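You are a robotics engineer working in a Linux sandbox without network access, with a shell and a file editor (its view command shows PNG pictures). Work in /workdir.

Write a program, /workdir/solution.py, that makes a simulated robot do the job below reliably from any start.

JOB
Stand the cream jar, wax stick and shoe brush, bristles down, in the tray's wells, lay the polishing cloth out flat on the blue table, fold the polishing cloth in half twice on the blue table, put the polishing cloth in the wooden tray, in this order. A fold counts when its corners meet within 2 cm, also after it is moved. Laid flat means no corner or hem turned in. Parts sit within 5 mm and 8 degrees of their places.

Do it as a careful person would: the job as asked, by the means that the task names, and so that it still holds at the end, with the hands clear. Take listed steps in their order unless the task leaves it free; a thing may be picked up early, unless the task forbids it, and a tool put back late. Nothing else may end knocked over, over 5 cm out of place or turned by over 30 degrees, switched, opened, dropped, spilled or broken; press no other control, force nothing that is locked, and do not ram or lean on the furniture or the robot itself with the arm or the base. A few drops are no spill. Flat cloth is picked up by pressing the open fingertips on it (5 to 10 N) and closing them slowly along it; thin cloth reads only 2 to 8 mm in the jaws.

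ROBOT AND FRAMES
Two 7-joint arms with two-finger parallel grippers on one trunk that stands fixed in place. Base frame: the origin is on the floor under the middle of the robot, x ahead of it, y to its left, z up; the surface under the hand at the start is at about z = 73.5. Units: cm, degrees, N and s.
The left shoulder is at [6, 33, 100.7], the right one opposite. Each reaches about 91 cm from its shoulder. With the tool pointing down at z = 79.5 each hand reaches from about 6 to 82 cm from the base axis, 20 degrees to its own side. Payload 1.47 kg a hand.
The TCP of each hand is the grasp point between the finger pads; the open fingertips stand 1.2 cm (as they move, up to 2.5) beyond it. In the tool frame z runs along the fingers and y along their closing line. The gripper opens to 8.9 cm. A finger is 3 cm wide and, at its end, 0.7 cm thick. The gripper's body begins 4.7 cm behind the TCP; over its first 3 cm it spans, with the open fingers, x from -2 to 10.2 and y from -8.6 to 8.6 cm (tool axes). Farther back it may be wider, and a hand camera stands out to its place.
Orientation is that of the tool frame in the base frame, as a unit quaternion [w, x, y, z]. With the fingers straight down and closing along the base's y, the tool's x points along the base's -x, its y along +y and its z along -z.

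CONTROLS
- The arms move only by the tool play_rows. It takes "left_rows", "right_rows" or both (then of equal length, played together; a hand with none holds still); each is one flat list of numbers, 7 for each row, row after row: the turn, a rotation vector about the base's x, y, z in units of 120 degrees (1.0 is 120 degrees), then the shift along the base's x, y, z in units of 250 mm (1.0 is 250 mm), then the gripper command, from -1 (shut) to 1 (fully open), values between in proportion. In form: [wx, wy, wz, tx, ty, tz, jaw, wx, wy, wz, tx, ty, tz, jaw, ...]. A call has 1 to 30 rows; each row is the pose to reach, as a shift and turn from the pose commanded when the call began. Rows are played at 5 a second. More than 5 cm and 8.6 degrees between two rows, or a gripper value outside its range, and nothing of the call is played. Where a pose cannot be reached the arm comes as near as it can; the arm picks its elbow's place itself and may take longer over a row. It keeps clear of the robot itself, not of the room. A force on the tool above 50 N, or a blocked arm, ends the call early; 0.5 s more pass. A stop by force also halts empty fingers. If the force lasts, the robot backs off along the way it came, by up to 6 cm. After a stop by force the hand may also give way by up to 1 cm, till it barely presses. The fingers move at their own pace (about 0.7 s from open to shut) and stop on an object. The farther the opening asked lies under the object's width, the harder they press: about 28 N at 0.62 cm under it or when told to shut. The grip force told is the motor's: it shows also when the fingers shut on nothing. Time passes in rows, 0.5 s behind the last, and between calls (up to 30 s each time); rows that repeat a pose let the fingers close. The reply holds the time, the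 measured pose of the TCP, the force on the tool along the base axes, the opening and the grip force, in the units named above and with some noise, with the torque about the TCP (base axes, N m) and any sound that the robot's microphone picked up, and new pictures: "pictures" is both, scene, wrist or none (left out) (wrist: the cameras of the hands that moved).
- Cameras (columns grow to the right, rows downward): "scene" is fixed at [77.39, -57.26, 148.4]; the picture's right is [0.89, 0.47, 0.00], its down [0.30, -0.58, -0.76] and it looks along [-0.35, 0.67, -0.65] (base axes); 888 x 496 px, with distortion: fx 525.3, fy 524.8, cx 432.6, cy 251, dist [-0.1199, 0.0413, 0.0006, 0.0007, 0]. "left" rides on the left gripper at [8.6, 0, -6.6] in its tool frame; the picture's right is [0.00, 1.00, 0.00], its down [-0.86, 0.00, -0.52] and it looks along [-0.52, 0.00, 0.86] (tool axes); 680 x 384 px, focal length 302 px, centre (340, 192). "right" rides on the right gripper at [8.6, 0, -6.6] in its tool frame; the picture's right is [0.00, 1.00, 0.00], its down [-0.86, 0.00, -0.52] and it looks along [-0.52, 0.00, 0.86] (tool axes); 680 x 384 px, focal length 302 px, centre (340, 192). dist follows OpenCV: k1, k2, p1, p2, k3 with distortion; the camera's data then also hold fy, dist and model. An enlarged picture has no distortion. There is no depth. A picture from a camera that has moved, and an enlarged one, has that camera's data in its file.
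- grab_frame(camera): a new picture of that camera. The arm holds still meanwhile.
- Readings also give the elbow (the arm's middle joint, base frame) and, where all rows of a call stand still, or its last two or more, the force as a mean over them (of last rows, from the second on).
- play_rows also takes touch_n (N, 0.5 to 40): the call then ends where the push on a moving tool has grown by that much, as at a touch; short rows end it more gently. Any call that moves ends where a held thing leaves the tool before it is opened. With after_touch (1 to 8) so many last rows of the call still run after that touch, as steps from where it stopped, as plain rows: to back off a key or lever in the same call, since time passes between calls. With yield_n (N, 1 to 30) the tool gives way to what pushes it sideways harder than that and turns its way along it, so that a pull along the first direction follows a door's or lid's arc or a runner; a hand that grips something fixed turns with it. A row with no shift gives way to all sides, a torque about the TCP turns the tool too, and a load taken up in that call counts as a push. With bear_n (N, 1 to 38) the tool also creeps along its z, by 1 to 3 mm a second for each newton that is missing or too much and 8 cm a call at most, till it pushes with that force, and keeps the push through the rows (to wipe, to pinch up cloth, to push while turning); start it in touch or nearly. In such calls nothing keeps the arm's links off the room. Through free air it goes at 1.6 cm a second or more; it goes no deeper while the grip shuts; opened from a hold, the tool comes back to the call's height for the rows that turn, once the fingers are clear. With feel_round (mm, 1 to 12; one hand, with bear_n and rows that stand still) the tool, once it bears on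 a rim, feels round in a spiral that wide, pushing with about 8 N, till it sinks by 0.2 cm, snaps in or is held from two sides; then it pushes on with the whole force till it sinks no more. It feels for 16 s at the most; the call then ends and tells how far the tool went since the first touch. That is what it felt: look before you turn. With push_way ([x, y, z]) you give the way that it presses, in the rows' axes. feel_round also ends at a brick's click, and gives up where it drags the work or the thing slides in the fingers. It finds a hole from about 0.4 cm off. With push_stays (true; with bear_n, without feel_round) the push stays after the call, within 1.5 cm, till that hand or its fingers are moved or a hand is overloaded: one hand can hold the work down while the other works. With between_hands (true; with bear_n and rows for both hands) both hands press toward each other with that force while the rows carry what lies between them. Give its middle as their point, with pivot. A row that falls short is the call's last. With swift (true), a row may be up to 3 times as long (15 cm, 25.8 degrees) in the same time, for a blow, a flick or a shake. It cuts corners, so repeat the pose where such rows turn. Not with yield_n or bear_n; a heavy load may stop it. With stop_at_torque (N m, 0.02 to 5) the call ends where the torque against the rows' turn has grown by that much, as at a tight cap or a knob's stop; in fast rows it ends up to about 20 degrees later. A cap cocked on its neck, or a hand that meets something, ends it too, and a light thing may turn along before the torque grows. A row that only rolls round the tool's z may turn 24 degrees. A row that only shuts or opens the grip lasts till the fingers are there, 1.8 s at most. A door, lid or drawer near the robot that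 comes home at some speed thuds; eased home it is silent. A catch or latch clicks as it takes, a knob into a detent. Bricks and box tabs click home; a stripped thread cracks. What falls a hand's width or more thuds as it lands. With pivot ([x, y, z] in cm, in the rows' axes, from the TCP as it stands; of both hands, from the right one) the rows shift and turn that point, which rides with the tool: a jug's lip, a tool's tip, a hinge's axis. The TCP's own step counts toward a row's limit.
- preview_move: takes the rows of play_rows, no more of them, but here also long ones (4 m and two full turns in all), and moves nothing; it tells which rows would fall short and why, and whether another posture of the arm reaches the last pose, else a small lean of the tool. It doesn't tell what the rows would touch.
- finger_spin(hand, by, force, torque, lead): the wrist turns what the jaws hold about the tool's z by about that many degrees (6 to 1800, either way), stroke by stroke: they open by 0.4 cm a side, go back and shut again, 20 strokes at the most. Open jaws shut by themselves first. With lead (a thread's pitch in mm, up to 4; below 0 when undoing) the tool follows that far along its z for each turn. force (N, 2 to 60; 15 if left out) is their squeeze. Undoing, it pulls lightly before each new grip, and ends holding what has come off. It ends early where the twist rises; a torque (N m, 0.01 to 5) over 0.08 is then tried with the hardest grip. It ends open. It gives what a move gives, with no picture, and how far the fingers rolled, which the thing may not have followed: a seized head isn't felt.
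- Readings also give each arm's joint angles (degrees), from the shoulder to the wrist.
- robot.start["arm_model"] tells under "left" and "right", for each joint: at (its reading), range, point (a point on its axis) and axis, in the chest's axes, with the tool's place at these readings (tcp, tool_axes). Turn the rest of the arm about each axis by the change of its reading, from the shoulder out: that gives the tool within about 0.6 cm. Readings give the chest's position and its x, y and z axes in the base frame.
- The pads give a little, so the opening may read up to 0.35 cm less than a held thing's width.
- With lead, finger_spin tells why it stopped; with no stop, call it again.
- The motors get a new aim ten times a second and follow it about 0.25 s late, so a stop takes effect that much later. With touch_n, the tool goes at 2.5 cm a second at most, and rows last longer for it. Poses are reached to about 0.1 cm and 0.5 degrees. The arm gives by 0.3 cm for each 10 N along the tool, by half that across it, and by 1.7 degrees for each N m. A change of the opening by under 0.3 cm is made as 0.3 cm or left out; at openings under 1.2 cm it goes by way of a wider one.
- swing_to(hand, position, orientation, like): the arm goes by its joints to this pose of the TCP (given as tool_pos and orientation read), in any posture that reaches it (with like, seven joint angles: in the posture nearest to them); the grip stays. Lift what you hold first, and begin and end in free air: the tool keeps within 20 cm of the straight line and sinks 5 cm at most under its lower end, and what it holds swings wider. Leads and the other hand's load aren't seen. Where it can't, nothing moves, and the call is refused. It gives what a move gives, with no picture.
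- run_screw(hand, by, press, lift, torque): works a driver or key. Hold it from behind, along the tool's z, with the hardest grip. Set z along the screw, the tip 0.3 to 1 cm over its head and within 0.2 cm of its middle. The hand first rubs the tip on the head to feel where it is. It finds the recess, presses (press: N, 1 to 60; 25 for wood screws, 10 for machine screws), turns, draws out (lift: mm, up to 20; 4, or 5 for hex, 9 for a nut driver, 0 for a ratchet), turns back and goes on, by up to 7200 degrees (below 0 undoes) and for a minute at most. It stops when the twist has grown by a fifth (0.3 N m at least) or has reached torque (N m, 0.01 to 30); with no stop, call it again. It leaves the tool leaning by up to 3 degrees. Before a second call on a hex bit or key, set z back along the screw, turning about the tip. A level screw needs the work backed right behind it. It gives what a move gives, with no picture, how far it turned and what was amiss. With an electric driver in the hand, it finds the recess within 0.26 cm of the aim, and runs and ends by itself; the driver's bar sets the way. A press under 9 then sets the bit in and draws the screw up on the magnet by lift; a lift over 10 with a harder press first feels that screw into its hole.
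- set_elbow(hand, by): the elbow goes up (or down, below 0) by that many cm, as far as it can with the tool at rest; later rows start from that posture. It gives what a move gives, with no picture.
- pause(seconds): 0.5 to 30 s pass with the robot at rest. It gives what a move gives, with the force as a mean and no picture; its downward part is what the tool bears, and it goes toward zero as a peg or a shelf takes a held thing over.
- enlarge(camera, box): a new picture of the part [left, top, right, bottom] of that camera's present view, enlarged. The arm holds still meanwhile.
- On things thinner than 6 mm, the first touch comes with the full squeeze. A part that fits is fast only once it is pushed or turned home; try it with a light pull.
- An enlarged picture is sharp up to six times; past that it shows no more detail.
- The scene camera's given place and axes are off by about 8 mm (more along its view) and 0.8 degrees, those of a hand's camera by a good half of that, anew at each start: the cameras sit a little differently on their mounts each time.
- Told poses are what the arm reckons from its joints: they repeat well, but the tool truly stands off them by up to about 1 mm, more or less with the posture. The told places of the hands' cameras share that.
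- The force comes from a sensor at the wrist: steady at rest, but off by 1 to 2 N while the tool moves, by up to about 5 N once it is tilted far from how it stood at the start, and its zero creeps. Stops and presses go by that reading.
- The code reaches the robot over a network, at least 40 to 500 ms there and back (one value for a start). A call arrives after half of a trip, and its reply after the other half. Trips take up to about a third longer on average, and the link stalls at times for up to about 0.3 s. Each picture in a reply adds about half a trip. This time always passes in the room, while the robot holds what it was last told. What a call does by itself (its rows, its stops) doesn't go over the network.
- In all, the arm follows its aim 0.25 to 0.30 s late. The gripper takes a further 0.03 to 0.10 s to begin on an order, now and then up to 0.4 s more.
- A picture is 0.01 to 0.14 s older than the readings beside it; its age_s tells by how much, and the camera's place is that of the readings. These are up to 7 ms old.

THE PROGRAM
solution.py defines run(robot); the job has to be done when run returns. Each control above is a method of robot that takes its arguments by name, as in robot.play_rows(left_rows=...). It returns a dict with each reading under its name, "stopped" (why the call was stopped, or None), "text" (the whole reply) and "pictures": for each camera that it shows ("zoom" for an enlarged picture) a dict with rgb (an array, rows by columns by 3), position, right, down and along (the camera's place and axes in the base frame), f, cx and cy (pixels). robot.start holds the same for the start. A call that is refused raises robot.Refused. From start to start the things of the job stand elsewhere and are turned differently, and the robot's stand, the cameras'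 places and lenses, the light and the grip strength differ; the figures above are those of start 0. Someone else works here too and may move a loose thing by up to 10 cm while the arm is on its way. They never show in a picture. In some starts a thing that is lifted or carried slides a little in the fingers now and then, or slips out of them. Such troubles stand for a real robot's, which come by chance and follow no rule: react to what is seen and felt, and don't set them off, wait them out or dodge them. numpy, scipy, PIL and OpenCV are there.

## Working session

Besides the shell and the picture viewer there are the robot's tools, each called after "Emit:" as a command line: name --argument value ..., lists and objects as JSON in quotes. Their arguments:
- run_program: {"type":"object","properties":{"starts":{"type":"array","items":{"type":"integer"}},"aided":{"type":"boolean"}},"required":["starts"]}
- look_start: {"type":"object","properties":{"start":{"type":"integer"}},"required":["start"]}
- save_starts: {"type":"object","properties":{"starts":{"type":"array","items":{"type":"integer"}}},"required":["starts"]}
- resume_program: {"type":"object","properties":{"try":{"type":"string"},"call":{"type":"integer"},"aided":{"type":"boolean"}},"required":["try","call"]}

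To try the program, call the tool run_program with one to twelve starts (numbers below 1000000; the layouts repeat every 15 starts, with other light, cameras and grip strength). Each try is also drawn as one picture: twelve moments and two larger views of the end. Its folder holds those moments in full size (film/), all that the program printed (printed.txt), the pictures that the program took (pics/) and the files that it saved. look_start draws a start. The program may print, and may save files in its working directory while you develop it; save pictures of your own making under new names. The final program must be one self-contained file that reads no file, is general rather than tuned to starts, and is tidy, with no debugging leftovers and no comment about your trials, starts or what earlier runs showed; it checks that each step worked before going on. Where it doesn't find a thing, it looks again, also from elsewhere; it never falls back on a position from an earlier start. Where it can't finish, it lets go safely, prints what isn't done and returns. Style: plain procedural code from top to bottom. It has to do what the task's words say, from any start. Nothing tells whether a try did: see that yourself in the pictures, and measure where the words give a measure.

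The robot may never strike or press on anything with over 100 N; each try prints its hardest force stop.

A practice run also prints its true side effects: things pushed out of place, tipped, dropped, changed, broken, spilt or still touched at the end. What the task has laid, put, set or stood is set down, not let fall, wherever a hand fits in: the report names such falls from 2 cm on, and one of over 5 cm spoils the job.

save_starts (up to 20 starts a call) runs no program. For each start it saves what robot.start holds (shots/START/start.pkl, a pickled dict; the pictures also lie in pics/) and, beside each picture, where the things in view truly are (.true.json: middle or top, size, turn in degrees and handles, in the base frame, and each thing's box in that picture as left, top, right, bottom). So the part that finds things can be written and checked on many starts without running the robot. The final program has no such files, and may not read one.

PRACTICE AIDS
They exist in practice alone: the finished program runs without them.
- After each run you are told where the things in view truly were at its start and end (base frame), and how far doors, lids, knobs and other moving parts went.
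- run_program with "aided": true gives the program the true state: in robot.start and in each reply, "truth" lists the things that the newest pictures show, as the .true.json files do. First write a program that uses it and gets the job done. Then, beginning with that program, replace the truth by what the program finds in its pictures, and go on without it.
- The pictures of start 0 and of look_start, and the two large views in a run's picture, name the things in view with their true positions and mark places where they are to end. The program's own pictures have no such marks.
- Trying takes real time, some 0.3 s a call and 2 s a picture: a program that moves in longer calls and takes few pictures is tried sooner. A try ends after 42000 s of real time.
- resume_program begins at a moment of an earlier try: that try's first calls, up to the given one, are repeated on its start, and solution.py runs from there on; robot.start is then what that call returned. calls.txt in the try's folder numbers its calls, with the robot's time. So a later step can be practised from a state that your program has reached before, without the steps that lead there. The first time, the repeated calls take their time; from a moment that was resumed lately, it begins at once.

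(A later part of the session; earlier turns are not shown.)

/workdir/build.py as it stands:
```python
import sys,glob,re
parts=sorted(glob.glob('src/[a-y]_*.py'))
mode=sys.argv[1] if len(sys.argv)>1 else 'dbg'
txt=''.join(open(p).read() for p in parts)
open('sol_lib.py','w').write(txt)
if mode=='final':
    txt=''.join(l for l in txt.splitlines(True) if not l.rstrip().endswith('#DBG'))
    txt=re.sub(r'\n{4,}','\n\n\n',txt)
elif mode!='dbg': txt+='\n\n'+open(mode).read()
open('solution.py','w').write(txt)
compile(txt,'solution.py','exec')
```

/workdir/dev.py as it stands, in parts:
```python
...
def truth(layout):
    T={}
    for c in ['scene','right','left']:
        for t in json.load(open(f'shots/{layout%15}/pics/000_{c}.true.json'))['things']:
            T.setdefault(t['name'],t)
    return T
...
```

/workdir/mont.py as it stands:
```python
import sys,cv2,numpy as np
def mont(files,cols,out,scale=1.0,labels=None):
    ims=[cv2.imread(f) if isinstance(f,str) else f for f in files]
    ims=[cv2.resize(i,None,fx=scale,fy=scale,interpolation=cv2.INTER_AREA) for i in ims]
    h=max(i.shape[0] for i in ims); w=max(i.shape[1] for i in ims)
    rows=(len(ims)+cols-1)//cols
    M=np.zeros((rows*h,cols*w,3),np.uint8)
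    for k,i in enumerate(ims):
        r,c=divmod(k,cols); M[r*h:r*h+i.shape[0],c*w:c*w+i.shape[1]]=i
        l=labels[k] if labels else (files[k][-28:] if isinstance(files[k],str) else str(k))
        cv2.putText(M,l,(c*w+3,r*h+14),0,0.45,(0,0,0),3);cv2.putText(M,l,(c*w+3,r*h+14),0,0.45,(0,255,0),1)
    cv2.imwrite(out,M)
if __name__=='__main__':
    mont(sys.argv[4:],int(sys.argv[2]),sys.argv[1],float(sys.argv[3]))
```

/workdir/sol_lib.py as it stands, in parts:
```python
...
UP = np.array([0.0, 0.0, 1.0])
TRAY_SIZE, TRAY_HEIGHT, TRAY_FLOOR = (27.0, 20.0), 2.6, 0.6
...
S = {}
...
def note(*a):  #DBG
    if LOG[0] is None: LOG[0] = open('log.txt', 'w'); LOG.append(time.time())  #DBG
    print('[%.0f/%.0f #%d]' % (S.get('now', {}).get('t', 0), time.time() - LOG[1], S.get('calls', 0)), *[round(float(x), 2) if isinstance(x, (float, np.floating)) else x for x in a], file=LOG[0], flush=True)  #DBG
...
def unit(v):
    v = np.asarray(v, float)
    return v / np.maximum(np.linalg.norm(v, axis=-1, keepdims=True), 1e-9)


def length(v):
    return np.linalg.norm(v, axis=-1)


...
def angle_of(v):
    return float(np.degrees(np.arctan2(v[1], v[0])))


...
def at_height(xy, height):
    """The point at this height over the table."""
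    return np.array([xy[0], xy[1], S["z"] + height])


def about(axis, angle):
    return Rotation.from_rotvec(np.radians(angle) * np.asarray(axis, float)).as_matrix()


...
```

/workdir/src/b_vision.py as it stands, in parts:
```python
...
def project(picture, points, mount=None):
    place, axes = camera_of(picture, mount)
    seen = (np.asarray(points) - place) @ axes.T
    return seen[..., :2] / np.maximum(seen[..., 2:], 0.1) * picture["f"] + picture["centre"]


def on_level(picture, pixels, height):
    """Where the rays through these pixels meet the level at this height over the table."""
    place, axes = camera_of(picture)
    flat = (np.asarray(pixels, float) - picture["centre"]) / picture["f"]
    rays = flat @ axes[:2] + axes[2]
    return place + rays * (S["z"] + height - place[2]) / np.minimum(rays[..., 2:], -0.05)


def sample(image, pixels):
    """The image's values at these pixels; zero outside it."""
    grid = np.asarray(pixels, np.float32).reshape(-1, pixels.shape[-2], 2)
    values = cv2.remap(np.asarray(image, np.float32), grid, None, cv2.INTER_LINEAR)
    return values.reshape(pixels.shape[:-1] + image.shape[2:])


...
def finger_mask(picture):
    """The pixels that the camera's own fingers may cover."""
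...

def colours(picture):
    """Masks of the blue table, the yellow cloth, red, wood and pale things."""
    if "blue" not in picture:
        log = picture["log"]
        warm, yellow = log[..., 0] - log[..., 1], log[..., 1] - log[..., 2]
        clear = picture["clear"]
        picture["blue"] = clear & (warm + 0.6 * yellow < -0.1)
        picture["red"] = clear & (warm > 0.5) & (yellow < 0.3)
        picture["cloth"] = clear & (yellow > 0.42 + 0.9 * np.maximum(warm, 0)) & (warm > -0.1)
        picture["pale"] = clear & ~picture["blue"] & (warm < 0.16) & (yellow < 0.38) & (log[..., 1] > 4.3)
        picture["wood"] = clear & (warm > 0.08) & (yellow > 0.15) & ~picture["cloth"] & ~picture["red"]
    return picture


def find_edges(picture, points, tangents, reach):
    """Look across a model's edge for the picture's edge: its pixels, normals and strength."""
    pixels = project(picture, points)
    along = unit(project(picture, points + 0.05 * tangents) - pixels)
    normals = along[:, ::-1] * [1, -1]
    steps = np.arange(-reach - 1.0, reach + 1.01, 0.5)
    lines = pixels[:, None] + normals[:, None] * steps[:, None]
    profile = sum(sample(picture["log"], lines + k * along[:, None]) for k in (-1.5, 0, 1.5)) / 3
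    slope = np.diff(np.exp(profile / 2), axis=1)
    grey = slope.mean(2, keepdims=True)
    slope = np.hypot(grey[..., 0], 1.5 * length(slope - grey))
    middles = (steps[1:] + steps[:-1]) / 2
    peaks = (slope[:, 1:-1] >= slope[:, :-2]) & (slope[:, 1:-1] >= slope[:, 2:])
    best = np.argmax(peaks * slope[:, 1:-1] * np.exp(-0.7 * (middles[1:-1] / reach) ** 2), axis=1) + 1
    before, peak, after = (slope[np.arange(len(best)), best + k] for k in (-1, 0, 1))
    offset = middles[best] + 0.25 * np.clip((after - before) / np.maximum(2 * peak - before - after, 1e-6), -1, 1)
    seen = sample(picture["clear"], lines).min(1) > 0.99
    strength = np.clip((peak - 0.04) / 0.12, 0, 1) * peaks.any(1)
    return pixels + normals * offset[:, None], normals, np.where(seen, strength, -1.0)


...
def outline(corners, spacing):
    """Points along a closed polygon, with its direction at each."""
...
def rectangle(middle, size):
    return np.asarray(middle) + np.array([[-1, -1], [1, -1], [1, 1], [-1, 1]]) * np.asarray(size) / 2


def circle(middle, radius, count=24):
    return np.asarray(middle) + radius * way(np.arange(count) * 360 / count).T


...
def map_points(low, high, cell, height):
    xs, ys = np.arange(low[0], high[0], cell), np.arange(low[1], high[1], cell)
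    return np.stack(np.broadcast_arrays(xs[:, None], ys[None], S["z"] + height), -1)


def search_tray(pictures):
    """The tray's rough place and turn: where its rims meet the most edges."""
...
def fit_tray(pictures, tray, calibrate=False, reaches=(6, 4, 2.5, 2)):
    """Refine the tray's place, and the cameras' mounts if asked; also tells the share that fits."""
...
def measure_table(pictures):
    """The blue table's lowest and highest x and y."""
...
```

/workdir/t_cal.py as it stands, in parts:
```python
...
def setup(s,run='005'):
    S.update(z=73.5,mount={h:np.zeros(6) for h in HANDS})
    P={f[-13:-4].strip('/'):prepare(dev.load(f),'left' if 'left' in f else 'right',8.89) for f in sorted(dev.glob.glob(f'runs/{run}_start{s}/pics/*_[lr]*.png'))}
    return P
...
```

View /workdir/tmp/a.png

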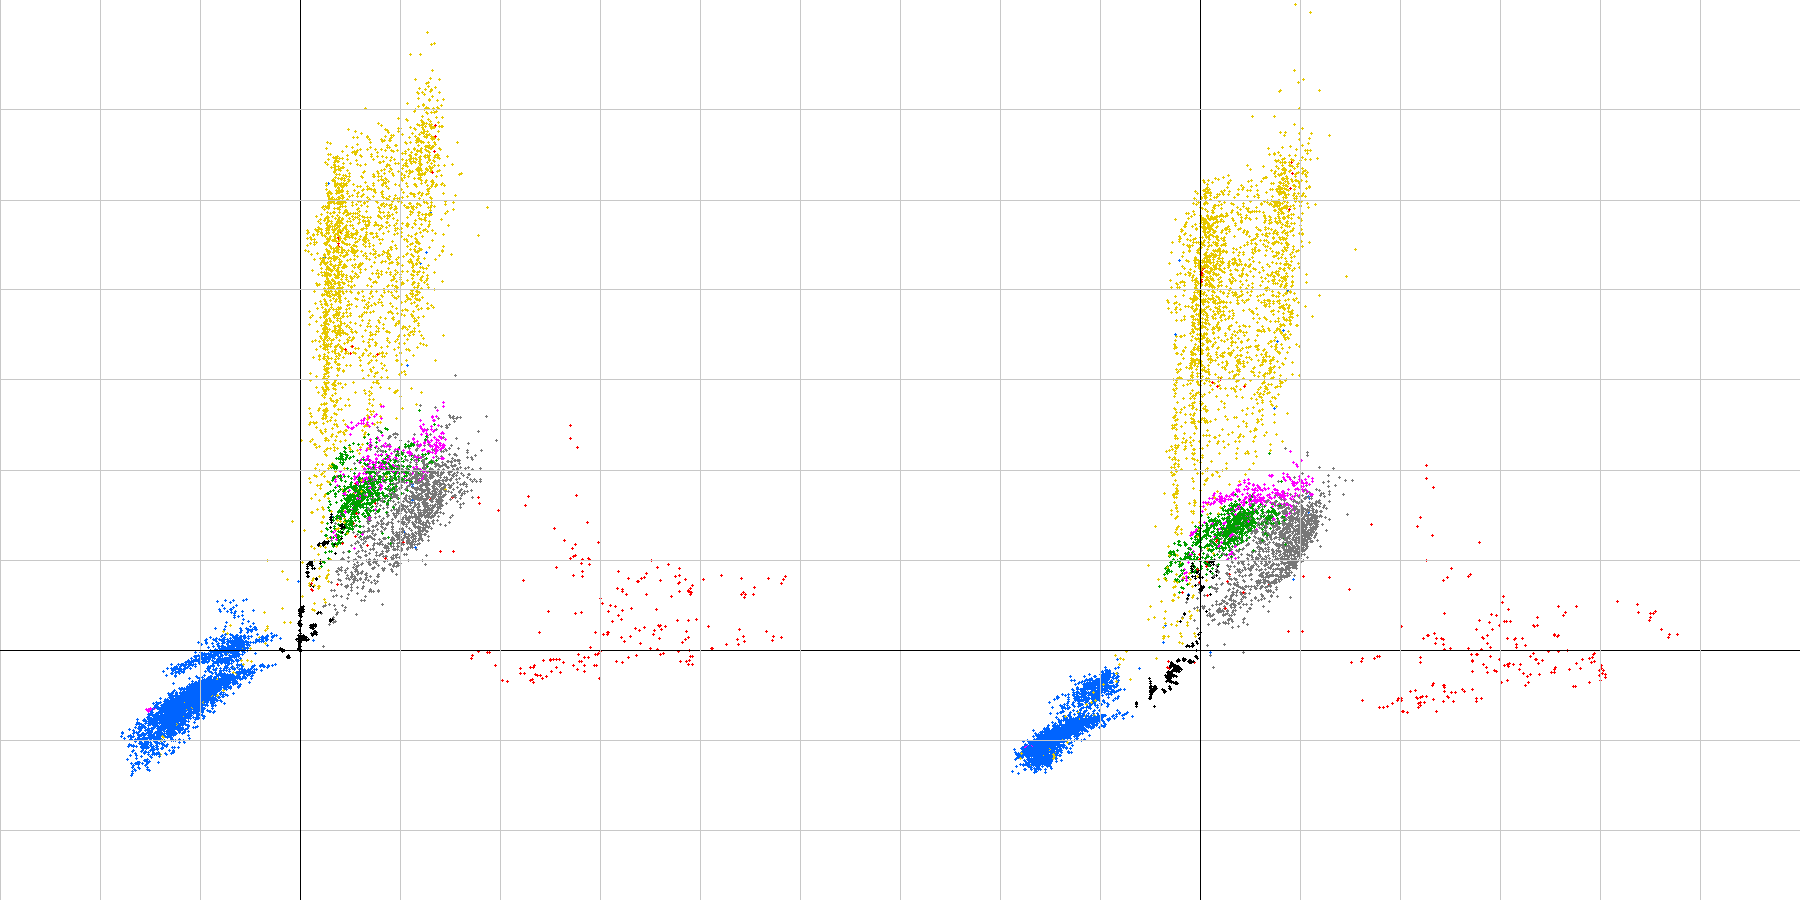

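```bash
cd /workdir; python3 - <<'E'
s=open('src/b_vision.py').read()
a=s.index("def colours(picture):");b=s.index("def find_edges")
s=s[:a]+'''def hues(picture):
    """Per pixel: how much redder than green, and how much greener than blue."""
    log = picture["log"]
    return log[..., 0] - log[..., 1], log[..., 1] - log[..., 2]


def measure_cast(picture):
    """The camera's colour cast, from how the lit blue table looks in it."""
    warm, yellow = hues(picture)
    blue = picture["clear"] & (warm < -0.07) & (yellow < 0.12)
    if blue.sum() < 3000:
        return np.zeros(2)
    lit = blue & (picture["log"][..., 2] >= np.percentile(picture["log"][..., 2][blue], 60))
    return (np.array([np.median(warm[lit]), np.median(yellow[lit])]) - [-0.23, -0.12]) * [0.4, 0.9]


def colours(picture):
    """Masks of the blue table, the yellow cloth, red, wood and pale things."""
    if "blue" not in picture:
        cast = S["cast"][picture["hand"]]
        warm, yellow = (hue - part for hue, part in zip(hues(picture), cast))
        clear = picture["clear"]
        picture["blue"] = clear & (warm < -0.035) & (yellow < 0.25)
        picture["red"] = clear & (warm > 0.38) & (yellow < 0.7 * warm)
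        picture["cloth"] = clear & (yellow > 0.45 + 0.45 * np.maximum(warm, 0))
        rest = clear & ~picture["blue"] & ~picture["cloth"] & ~picture["red"]
        picture["pale"] = rest & (warm < 0.13) & (yellow < 0.36) & (picture["log"][..., 1] > 4.2)
        picture["wood"] = rest & (warm > 0.04) & (yellow > 0.14)
    return picture


'''+s[b:]
s+='''

# ---------------------------------------------------------------- finding the three things
# A thing's frame is (middle of its foot, its axes).

def lathe(*rings):
    return np.vstack([np.c_[circle((0, 0), radius, 20), np.full(20, z)] for radius, z in rings])


def rounded_block(size, radius, low, high):
    corners = rectangle((0, 0), np.array(size) - 2 * radius)
    return np.vstack([lathe((0.4 * radius, low), (radius, low + 0.6 * radius), (radius, high - radius),
                            (0.75 * radius, high - 0.3 * radius), (0.1 * radius, high))[::2] + [*corner, 0]
                      for corner in corners])


THINGS = {
    "cream jar": {"width": 4.4, "span": 4.4, "height": 4.0, "colour": "pale",
                  "hull": lathe((2.15, 0.0), (2.2, 4.0)), "core": lathe((1.5, 1.2), (1.5, 3.2))},
    "wax stick": {"width": 2.2, "span": 2.2, "height": 5.8, "colour": "red",
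                  "hull": lathe((1.1, 0.0), (1.1, 3.9), (0.9, 5.3), (0.55, 5.8)),
                  "core": lathe((0.5, 1.0), (0.5, 2.4))},
    "shoe brush": {"width": 3.4, "span": 8.5, "height": 3.5, "colour": "wood",
                   "hull": rounded_block((8.5, 3.4), 0.6, 1.7, 3.5),
                   "core": rounded_block((7.4, 2.3), 0.3, 2.4, 3.0)},
}


def placed(points, frame):
    return frame[0] + np.asarray(points) @ frame[1].T


def middle_of(name, frame):
    return placed(UP * THINGS[name]["height"] / 2, frame)


def silhouette(picture, points):
    """Points along the outline of a convex body as this picture shows it, with directions."""
    order = cv2.convexHull(project(picture, points).astype(np.float32), returnPoints=False)[:, 0]
    corners = points[np.append(order, order[0])]
    run = np.append(0, np.cumsum(length(np.diff(project(picture, corners), axis=0))))
    marks = (np.arange(60) + 0.5) * run[-1] / 60
    side = np.clip(np.searchsorted(run, marks) - 1, 0, len(order) - 1)
    share = ((marks - run[side]) / np.maximum(run[side + 1] - run[side], 1e-6))[:, None]
    return corners[side] * (1 - share) + corners[side + 1] * share, unit(corners[side + 1] - corners[side])


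def fit_thing(name, pictures, frame, shifts, turns=(), slack=0.8, hidden=0.0):
    """Move a thing's frame along and about these axes till its outline fits; also tells how well."""
    hull, core = (np.maximum(THINGS[name][part], [-9, -9, hidden]) for part in ("hull", "core"))
    shifts, turns = np.reshape(shifts, (-1, 3)), np.reshape(turns, (-1, 3))
    middle = middle_of(name, frame)

    def moved(values):
        turn = Rotation.from_rotvec(values[len(shifts):] @ turns / 4).as_matrix()
        return middle + values[:len(shifts)] @ shifts + turn @ (frame[0] - middle), turn @ frame[1]

    def misfit(values):
        trial = moved(values)
        return np.concatenate([((project(picture, placed(own, trial)) - found) * normals).sum(1)
                               * np.maximum(strength, 0)
                               for picture, own, found, normals, strength in edges] + [0.6 * values])

    values = np.zeros(len(shifts) + len(turns))
    scale = max(picture["f"] / length(middle - picture["told_place"]) for picture in pictures)
    for reach in np.maximum(np.array([1, 0.7, 0.4, 0.2, 0.1]) * slack * scale, 2.0):
        current, edges = moved(values), []
        for picture in pictures:
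            points, tangents = silhouette(picture, placed(hull, current))
            edges.append((picture, (points - current[0]) @ current[1],
                          *find_edges(picture, points, tangents, reach)))
        values = least_squares(misfit, values, loss="cauchy", f_scale=reach / 4, max_nfev=6).x
    strength = np.concatenate([edge[4] for edge in edges])
    fits = (np.abs(misfit(values)[:len(strength)]) < max(0.9, 0.07 * scale)) & (strength > 0.4)
    inside = [(sample(colours(picture)[THINGS[name]["colour"]], pixels), sample(picture["clear"], pixels))
              for picture in pictures for pixels in [project(picture, placed(core, moved(values)))]]
    coloured = sum(own.sum() for own, _ in inside) / max(sum(clear.sum() for _, clear in inside), 10)
    return moved(values), fits.sum() / max((strength >= 0).sum(), 25) * min(1.0, 0.15 + coloured / 0.6)


def fit_standing(name, pictures, frame, **options):
    return fit_thing(name, pictures, frame, np.eye(3)[:2], [UP] if name == "shoe brush" else [], **options)


def over_tray(points, margin=0.0):
    local = (np.asarray(points)[..., :2] - S["tray"][:2]) @ about(UP, S["tray"][2])[:2, :2]
    return (np.abs(local) < np.array(TRAY_SIZE) / 2 + margin).all(-1)


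def over_table(points, margin=0.0):
    xy = np.asarray(points)[..., :2]
    return ((xy > S["table"][0] - margin) & (xy < S["table"][1] + margin)).all(-1)


def standing_guesses(name, picture):
    """Frames at which the thing may stand on the table, by its colour and the outline of its top."""
    thing, cell = THINGS[name], 0.2
    mask = colours(picture)[thing["colour"]]
    if name == "wax stick":
        count, _, stats, middles = cv2.connectedComponentsWithStats(mask.astype(np.uint8))
        spots = [on_level(picture, middles[i], 1.8) for i in range(1, count) if stats[i, 4] >= 8]
        return [(at_height(spot, 0), np.eye(3)) for spot in spots if over_table(spot, 4)][:6]
    grid = map_points(S["table"][0] - 10, S["table"][1] + 10, cell, thing["height"] - 0.2)
    pixels = project(picture, grid)
    level = cv2.GaussianBlur(sample(picture["log"], pixels), (0, 0), 0.8)
    down, across = np.gradient(level, axis=(0, 1))
    tensor = np.stack([(down * down).sum(-1), (down * across).sum(-1), (across * across).sum(-1)], -1)
    tensor = (tensor / (tensor[..., :1] + tensor[..., 2:] + 0.006)).astype(np.float32)
    inside = sample(mask, pixels)
    top = circle((0, 0), 2.2, 40) if name == "cream jar" else rectangle((0, 0), (8.4, 3.3))
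    scores, turns = [], np.arange(0, 180, 6.0 if name == "shoe brush" else 180.0)
    for turn in turns:
        corners = top @ about(UP, turn)[:2, :2].T
        points, tangents = outline(corners, 0.3)
        rim, body = np.zeros((51, 51, 3), np.float32), np.zeros((51, 51), np.float32)
        np.add.at(rim, tuple(np.round(points / cell).astype(int).T + 25),
                  np.c_[tangents[:, 1] ** 2, -2 * tangents[:, 0] * tangents[:, 1], tangents[:, 0] ** 2])
        cv2.fillConvexPoly(body, np.round(0.8 * corners[:, ::-1] / cell).astype(np.int32) + 25, 1.0)
        edge = sum(cv2.filter2D(tensor[..., k], -1, rim[..., k]) for k in range(3)) / len(points)
        scores.append(edge * cv2.filter2D(inside, -1, body / body.sum()))
    score = np.max(scores, 0) * (over_table(grid, 5) & ~over_tray(grid))
    peaks = np.argwhere((score == ndimage.maximum_filter(score, 15)) & (score > 0.2))
    peaks = sorted(map(tuple, peaks), key=lambda peak: -score[peak])[:3]
    return [(at_height(grid[peak], 0), about(UP, turns[np.argmax([s[peak] for s in scores])])) for peak in peaks]


def search_thing(name, pictures):
    """The frame of the thing where these pictures show it best, or None."""
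    found = [fit_standing(name, [picture], guess) for picture in pictures
             for guess in standing_guesses(name, picture)]
    note('search', name, *[(f[0][:2], round(float(q), 2)) for f, q in found])  #DBG
    frame, quality = max(found, key=lambda fit: fit[1], default=(None, 0.0))
    return frame if quality > 0.5 else None
'''
open('src/b_vision.py','w').write(s)
E
python3 build.py; sed -i "s/S.update(z=73.5,mount={h:np.zeros(6) for h in HANDS})/S.update(z=73.5,mount={h:np.zeros(6) for h in HANDS},cast={h:np.zeros(2) for h in HANDS})/" t_cal.py; cat > t_it.py <<'E'
from t_cal import *
ims=[]
for s in (1,3,6,8):
    P=setup(s);T=dev.truth(s)
    sv=[P['003_left'],P['003_right']]
    S['cast']={p['hand']:measure_cast(p) for p in sv}
    S['table']=measure_table(sv)
    S['tray'],q=fit_tray([P[k] for k in P if k[:3]!='000'],search_tray(sv),True,(12,8,5,3,2,2))
    for p in P.values(): p['clear']=~finger_mask(p);p.pop('blue',0)
    for n in THINGS:
        t=time.time();f=search_thing(n,sv);print(s,n,f[0][:2]-T[n]['centre'][:2],round((angle_of(f[1][:,0])-T[n]['yaw']+90)%180-90),round(time.time()-t,1))
        out=[]
        for k,p in P.items():
            u=project(p,middle_of(n,f))
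            if k[:3]=='000' or not(30<u[0]<650 and 20<u[1]<360) or not p['clear'][int(u[1]),int(u[0])]: continue
            g,q=fit_standing(n,[p],f);out.append((length(p['told_place']-f[0]),k,g,q))
        out.sort(key=lambda x:x[0]);print('     ',*[f'{k[:3]} {g[0][:2]-T[n]["centre"][:2]} {q:.2f};' for d,k,g,q in out])
        for d,k,g,q in out[:2]:
            p=P[k];u=project(p,middle_of(n,g));sc=300/(11*p['f']/d)
            im=cv2.warpAffine(p['rgb'][:,:,::-1],np.array([[sc,0,150-sc*u[0]],[0,sc,150-sc*u[1]]]),(300,300),flags=cv2.INTER_CUBIC)
            for v in project(p,silhouette(p,placed(THINGS[n]['hull'],g))[0]): cv2.circle(im,tuple(np.round((v-u)*sc+150).astype(int)),1,(0,255,0),-1)
            ims.append(im)
mont(ims,6,'tmp/a.png')
E
python3 t_it.py
```

```text
   search_tray 0.63198256 [51.5 25.5  0. ]
   search cream jar (array([75.98, 16.34]), 0.85) (array([85.93, -0.72]), 0.25) (array([85.97, 22.05]), 0.32) (array([75.99, 16.31]), 0.93) (array([83.37, 21.18]), 0.4) (array([ 84.26, -28.43]), 0.32)
1 cream jar [-0.01  0.01] -49 0.2
      008 [ 0.07 -0.03] 0.56; 010 [-0.   -0.03] 0.80; 005 [ 0.05 -0.02] 0.62; 014 [ 0.17 -0.08] 0.77; 007 [ 0.07 -0.04] 0.90; 019 [0.11 0.04] 0.82; 016 [ 0.12 -0.01] 0.73; 003 [-0.02  0.04] 0.85; 003 [-0.    0.01] 0.90;
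   search wax stick (array([66.08, -6.33]), 0.77) (array([66.13, -6.18]), 0.36)
1 wax stick [-0.02 -0.13] 87 0.0
      020 [-0.04 -0.01] 0.52; 016 [ 0.35 -0.2 ] 0.74; 013 [ 0.22 -0.3 ] 0.74; 003 [0.02 0.02] 0.35; 003 [-0.03 -0.13] 0.78;
   search shoe brush (array([75.82, 37.67]), 0.8) (array([86.23, 19.07]), 0.73) (array([86.15,  1.03]), 0.74) (array([84.57, 14.77]), 0.6) (array([ 84.71, -26.14]), 0.36) (array([60.97, 12.79]), 0.38)
1 shoe brush [-0.08  0.07] 1 1.6
      010 [-0.04  0.04] 0.95; 007 [0.16 0.09] 0.98; 005 [-0.16  0.39] 0.86; 003 [-0.09  0.08] 0.75; 016 [0.28 0.28] 0.78;
   search_tray 0.6491642 [52. 10.  0.]
   search cream jar (array([ 71.85, -20.3 ]), 0.87) (array([84.73, 18.72]), 0.27) (array([85.36, 13.31]), 0.21) (array([ 71.9 , -20.17]), 0.85) (array([83.21, 11.65]), 0.38) (array([39.58, 21.37]), 0.36)
3 cream jar [-0.05 -0.1 ] 13 0.2
      020 [-0.07 -0.01] 0.78; 003 [-0.01  0.03] 0.83; 007 [ 0.06 -0.32] 0.63; 003 [-0.05 -0.09] 0.85;
   search wax stick (array([ 52.34, -11.16]), 0.92)
3 wax stick [-0.06 -0.16] 77 0.0
      016 [0.03 0.01] 0.54; 019 [-0.04  0.12] 0.29; 013 [-0.09 -0.01] 0.66; 004 [-0.07 -0.21] 0.95; 004 [-0.05  0.08] 0.95; 003 [-0.07  0.1 ] 0.21; 003 [-0.06 -0.16] 0.93;
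   search shoe brush (array([75.61, -3.46]), 1.0) (array([ 84.43, -19.04]), 0.75) (array([70.45, 24.15]), 0.47) (array([75.62, -3.28]), 1.0) (array([ 84.5 , -33.85]), 0.53) (array([69.77, 21.32]), 0.34)
3 shoe brush [-0.09 -0.16] 0 1.6
      020 [-0.1   0.01] 1.00; 008 [ 0.14 -0.18] 0.96; 010 [-0.08 -0.21] 0.97; 019 [-0.09  0.01] 0.98; 014 [-0.04 -0.1 ] 0.83; 007 [ 0.09 -0.25] 0.97; 016 [-0.04 -0.04] 0.93; 003 [-0.07  0.02] 1.00; 003 [-0.08 -0.16] 1.00;
   search_tray 0.74316514 [51.75 20.    0.  ]
   search cream jar (array([77.74, 26.7 ]), 0.75) (array([ 83.92, -18.66]), 0.37) (array([84.86, -6.08]), 0.32) (array([ 84.59, -36.95]), 0.19) (array([84.29, 19.48]), 0.35) (array([76.97, 22.04]), 0.11)
6 cream jar [-0.06  0.1 ] -10 0.2
      010 [-0.04  0.12] 0.55; 007 [0.02 0.04] 0.77; 005 [0.04 0.04] 0.63; 014 [0.09 0.14] 0.77; 003 [-0.05  0.1 ] 0.77;
   search wax stick (array([66.27, -8.21]), 0.73)
6 wax stick [-0.33 -0.11] -28 0.0
      020 [-0.31  0.04] 0.18; 016 [ 0.56 -0.2 ] 0.61; 013 [-0.07 -0.05] 0.42; 007 [-0.11 -0.31] 0.52; 003 [-0.05  0.08] 0.10; 003 [-0.33 -0.12] 0.72;
   search shoe brush (array([70.61, 18.14]), 1.0) (array([86.04, 16.31]), 0.69) (array([ 85.85, -13.  ]), 0.39) (array([70.72, 18.23]), 0.72) (array([ 84.69, -26.27]), 0.45) (array([ 84.72, -30.71]), 0.37)
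6 shoe brush [ 0.01 -0.06] 0 1.6
      008 [ 0.03 -0.01] 0.82; 010 [-0.04 -0.02] 0.97; 005 [ 0.05 -0.01] 0.62; 007 [-0.03 -0.07] 0.67; 014 [0.17 0.07] 1.00; 016 [ 0.21 -0.05] 0.97; 019 [0.2  0.21] 1.00; 003 [ 0.01 -0.05] 1.00; 003 [0.12 0.02] 0.67;
   search_tray 0.7980813 [52.5  19.75  0.  ]
   search cream jar (array([76.66, 25.52]), 0.73) (array([ 84.06, -18.7 ]), 0.35) (array([84.26, 23.47]), 0.37) (array([ 84.83, -36.59]), 0.15) (array([84.05, 19.53]), 0.38) (array([ 84.81, -33.18]), 0.45)
8 cream jar [-0.04  0.12] -70 0.2
      010 [ 0.03 -0.02] 0.50; 008 [0.14 0.02] 0.84; 007 [0.08 0.01] 0.80; 005 [0.05 0.05] 0.70; 014 [0.04 0.05] 0.90; 003 [-0.04  0.13] 0.75;
   search wax stick (array([67.89, -3.39]), 0.88) (array([67.93, -3.14]), 0.72)
8 wax stick [-0.01 -0.19] 76 0.0
      020 [-0.01  0.01] 0.93; 019 [0.17 0.06] 0.95; 013 [ 0.12 -0.09] 0.95; 016 [ 0.28 -0.05] 0.87; 007 [ 0.19 -0.27] 0.67; 003 [0.03 0.06] 0.69; 003 [-0.01 -0.2 ] 0.93;
   search shoe brush (array([74.07, 33.19]), 0.52) (array([84.53, 16.49]), 0.45) (array([ 85.55, -12.97]), 0.34) (array([ 84.55, -26.2 ]), 0.47) (array([ 84.53, -23.17]), 0.47) (array([ 85.16, -17.2 ]), 0.28)
8 shoe brush [-0.03  0.19] 0 1.6
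      010 [-0.11  0.08] 0.90; 007 [0.13 0.06] 0.97; 003 [-0.03  0.19] 0.50; 016 [0.13 0.15] 0.92;
```

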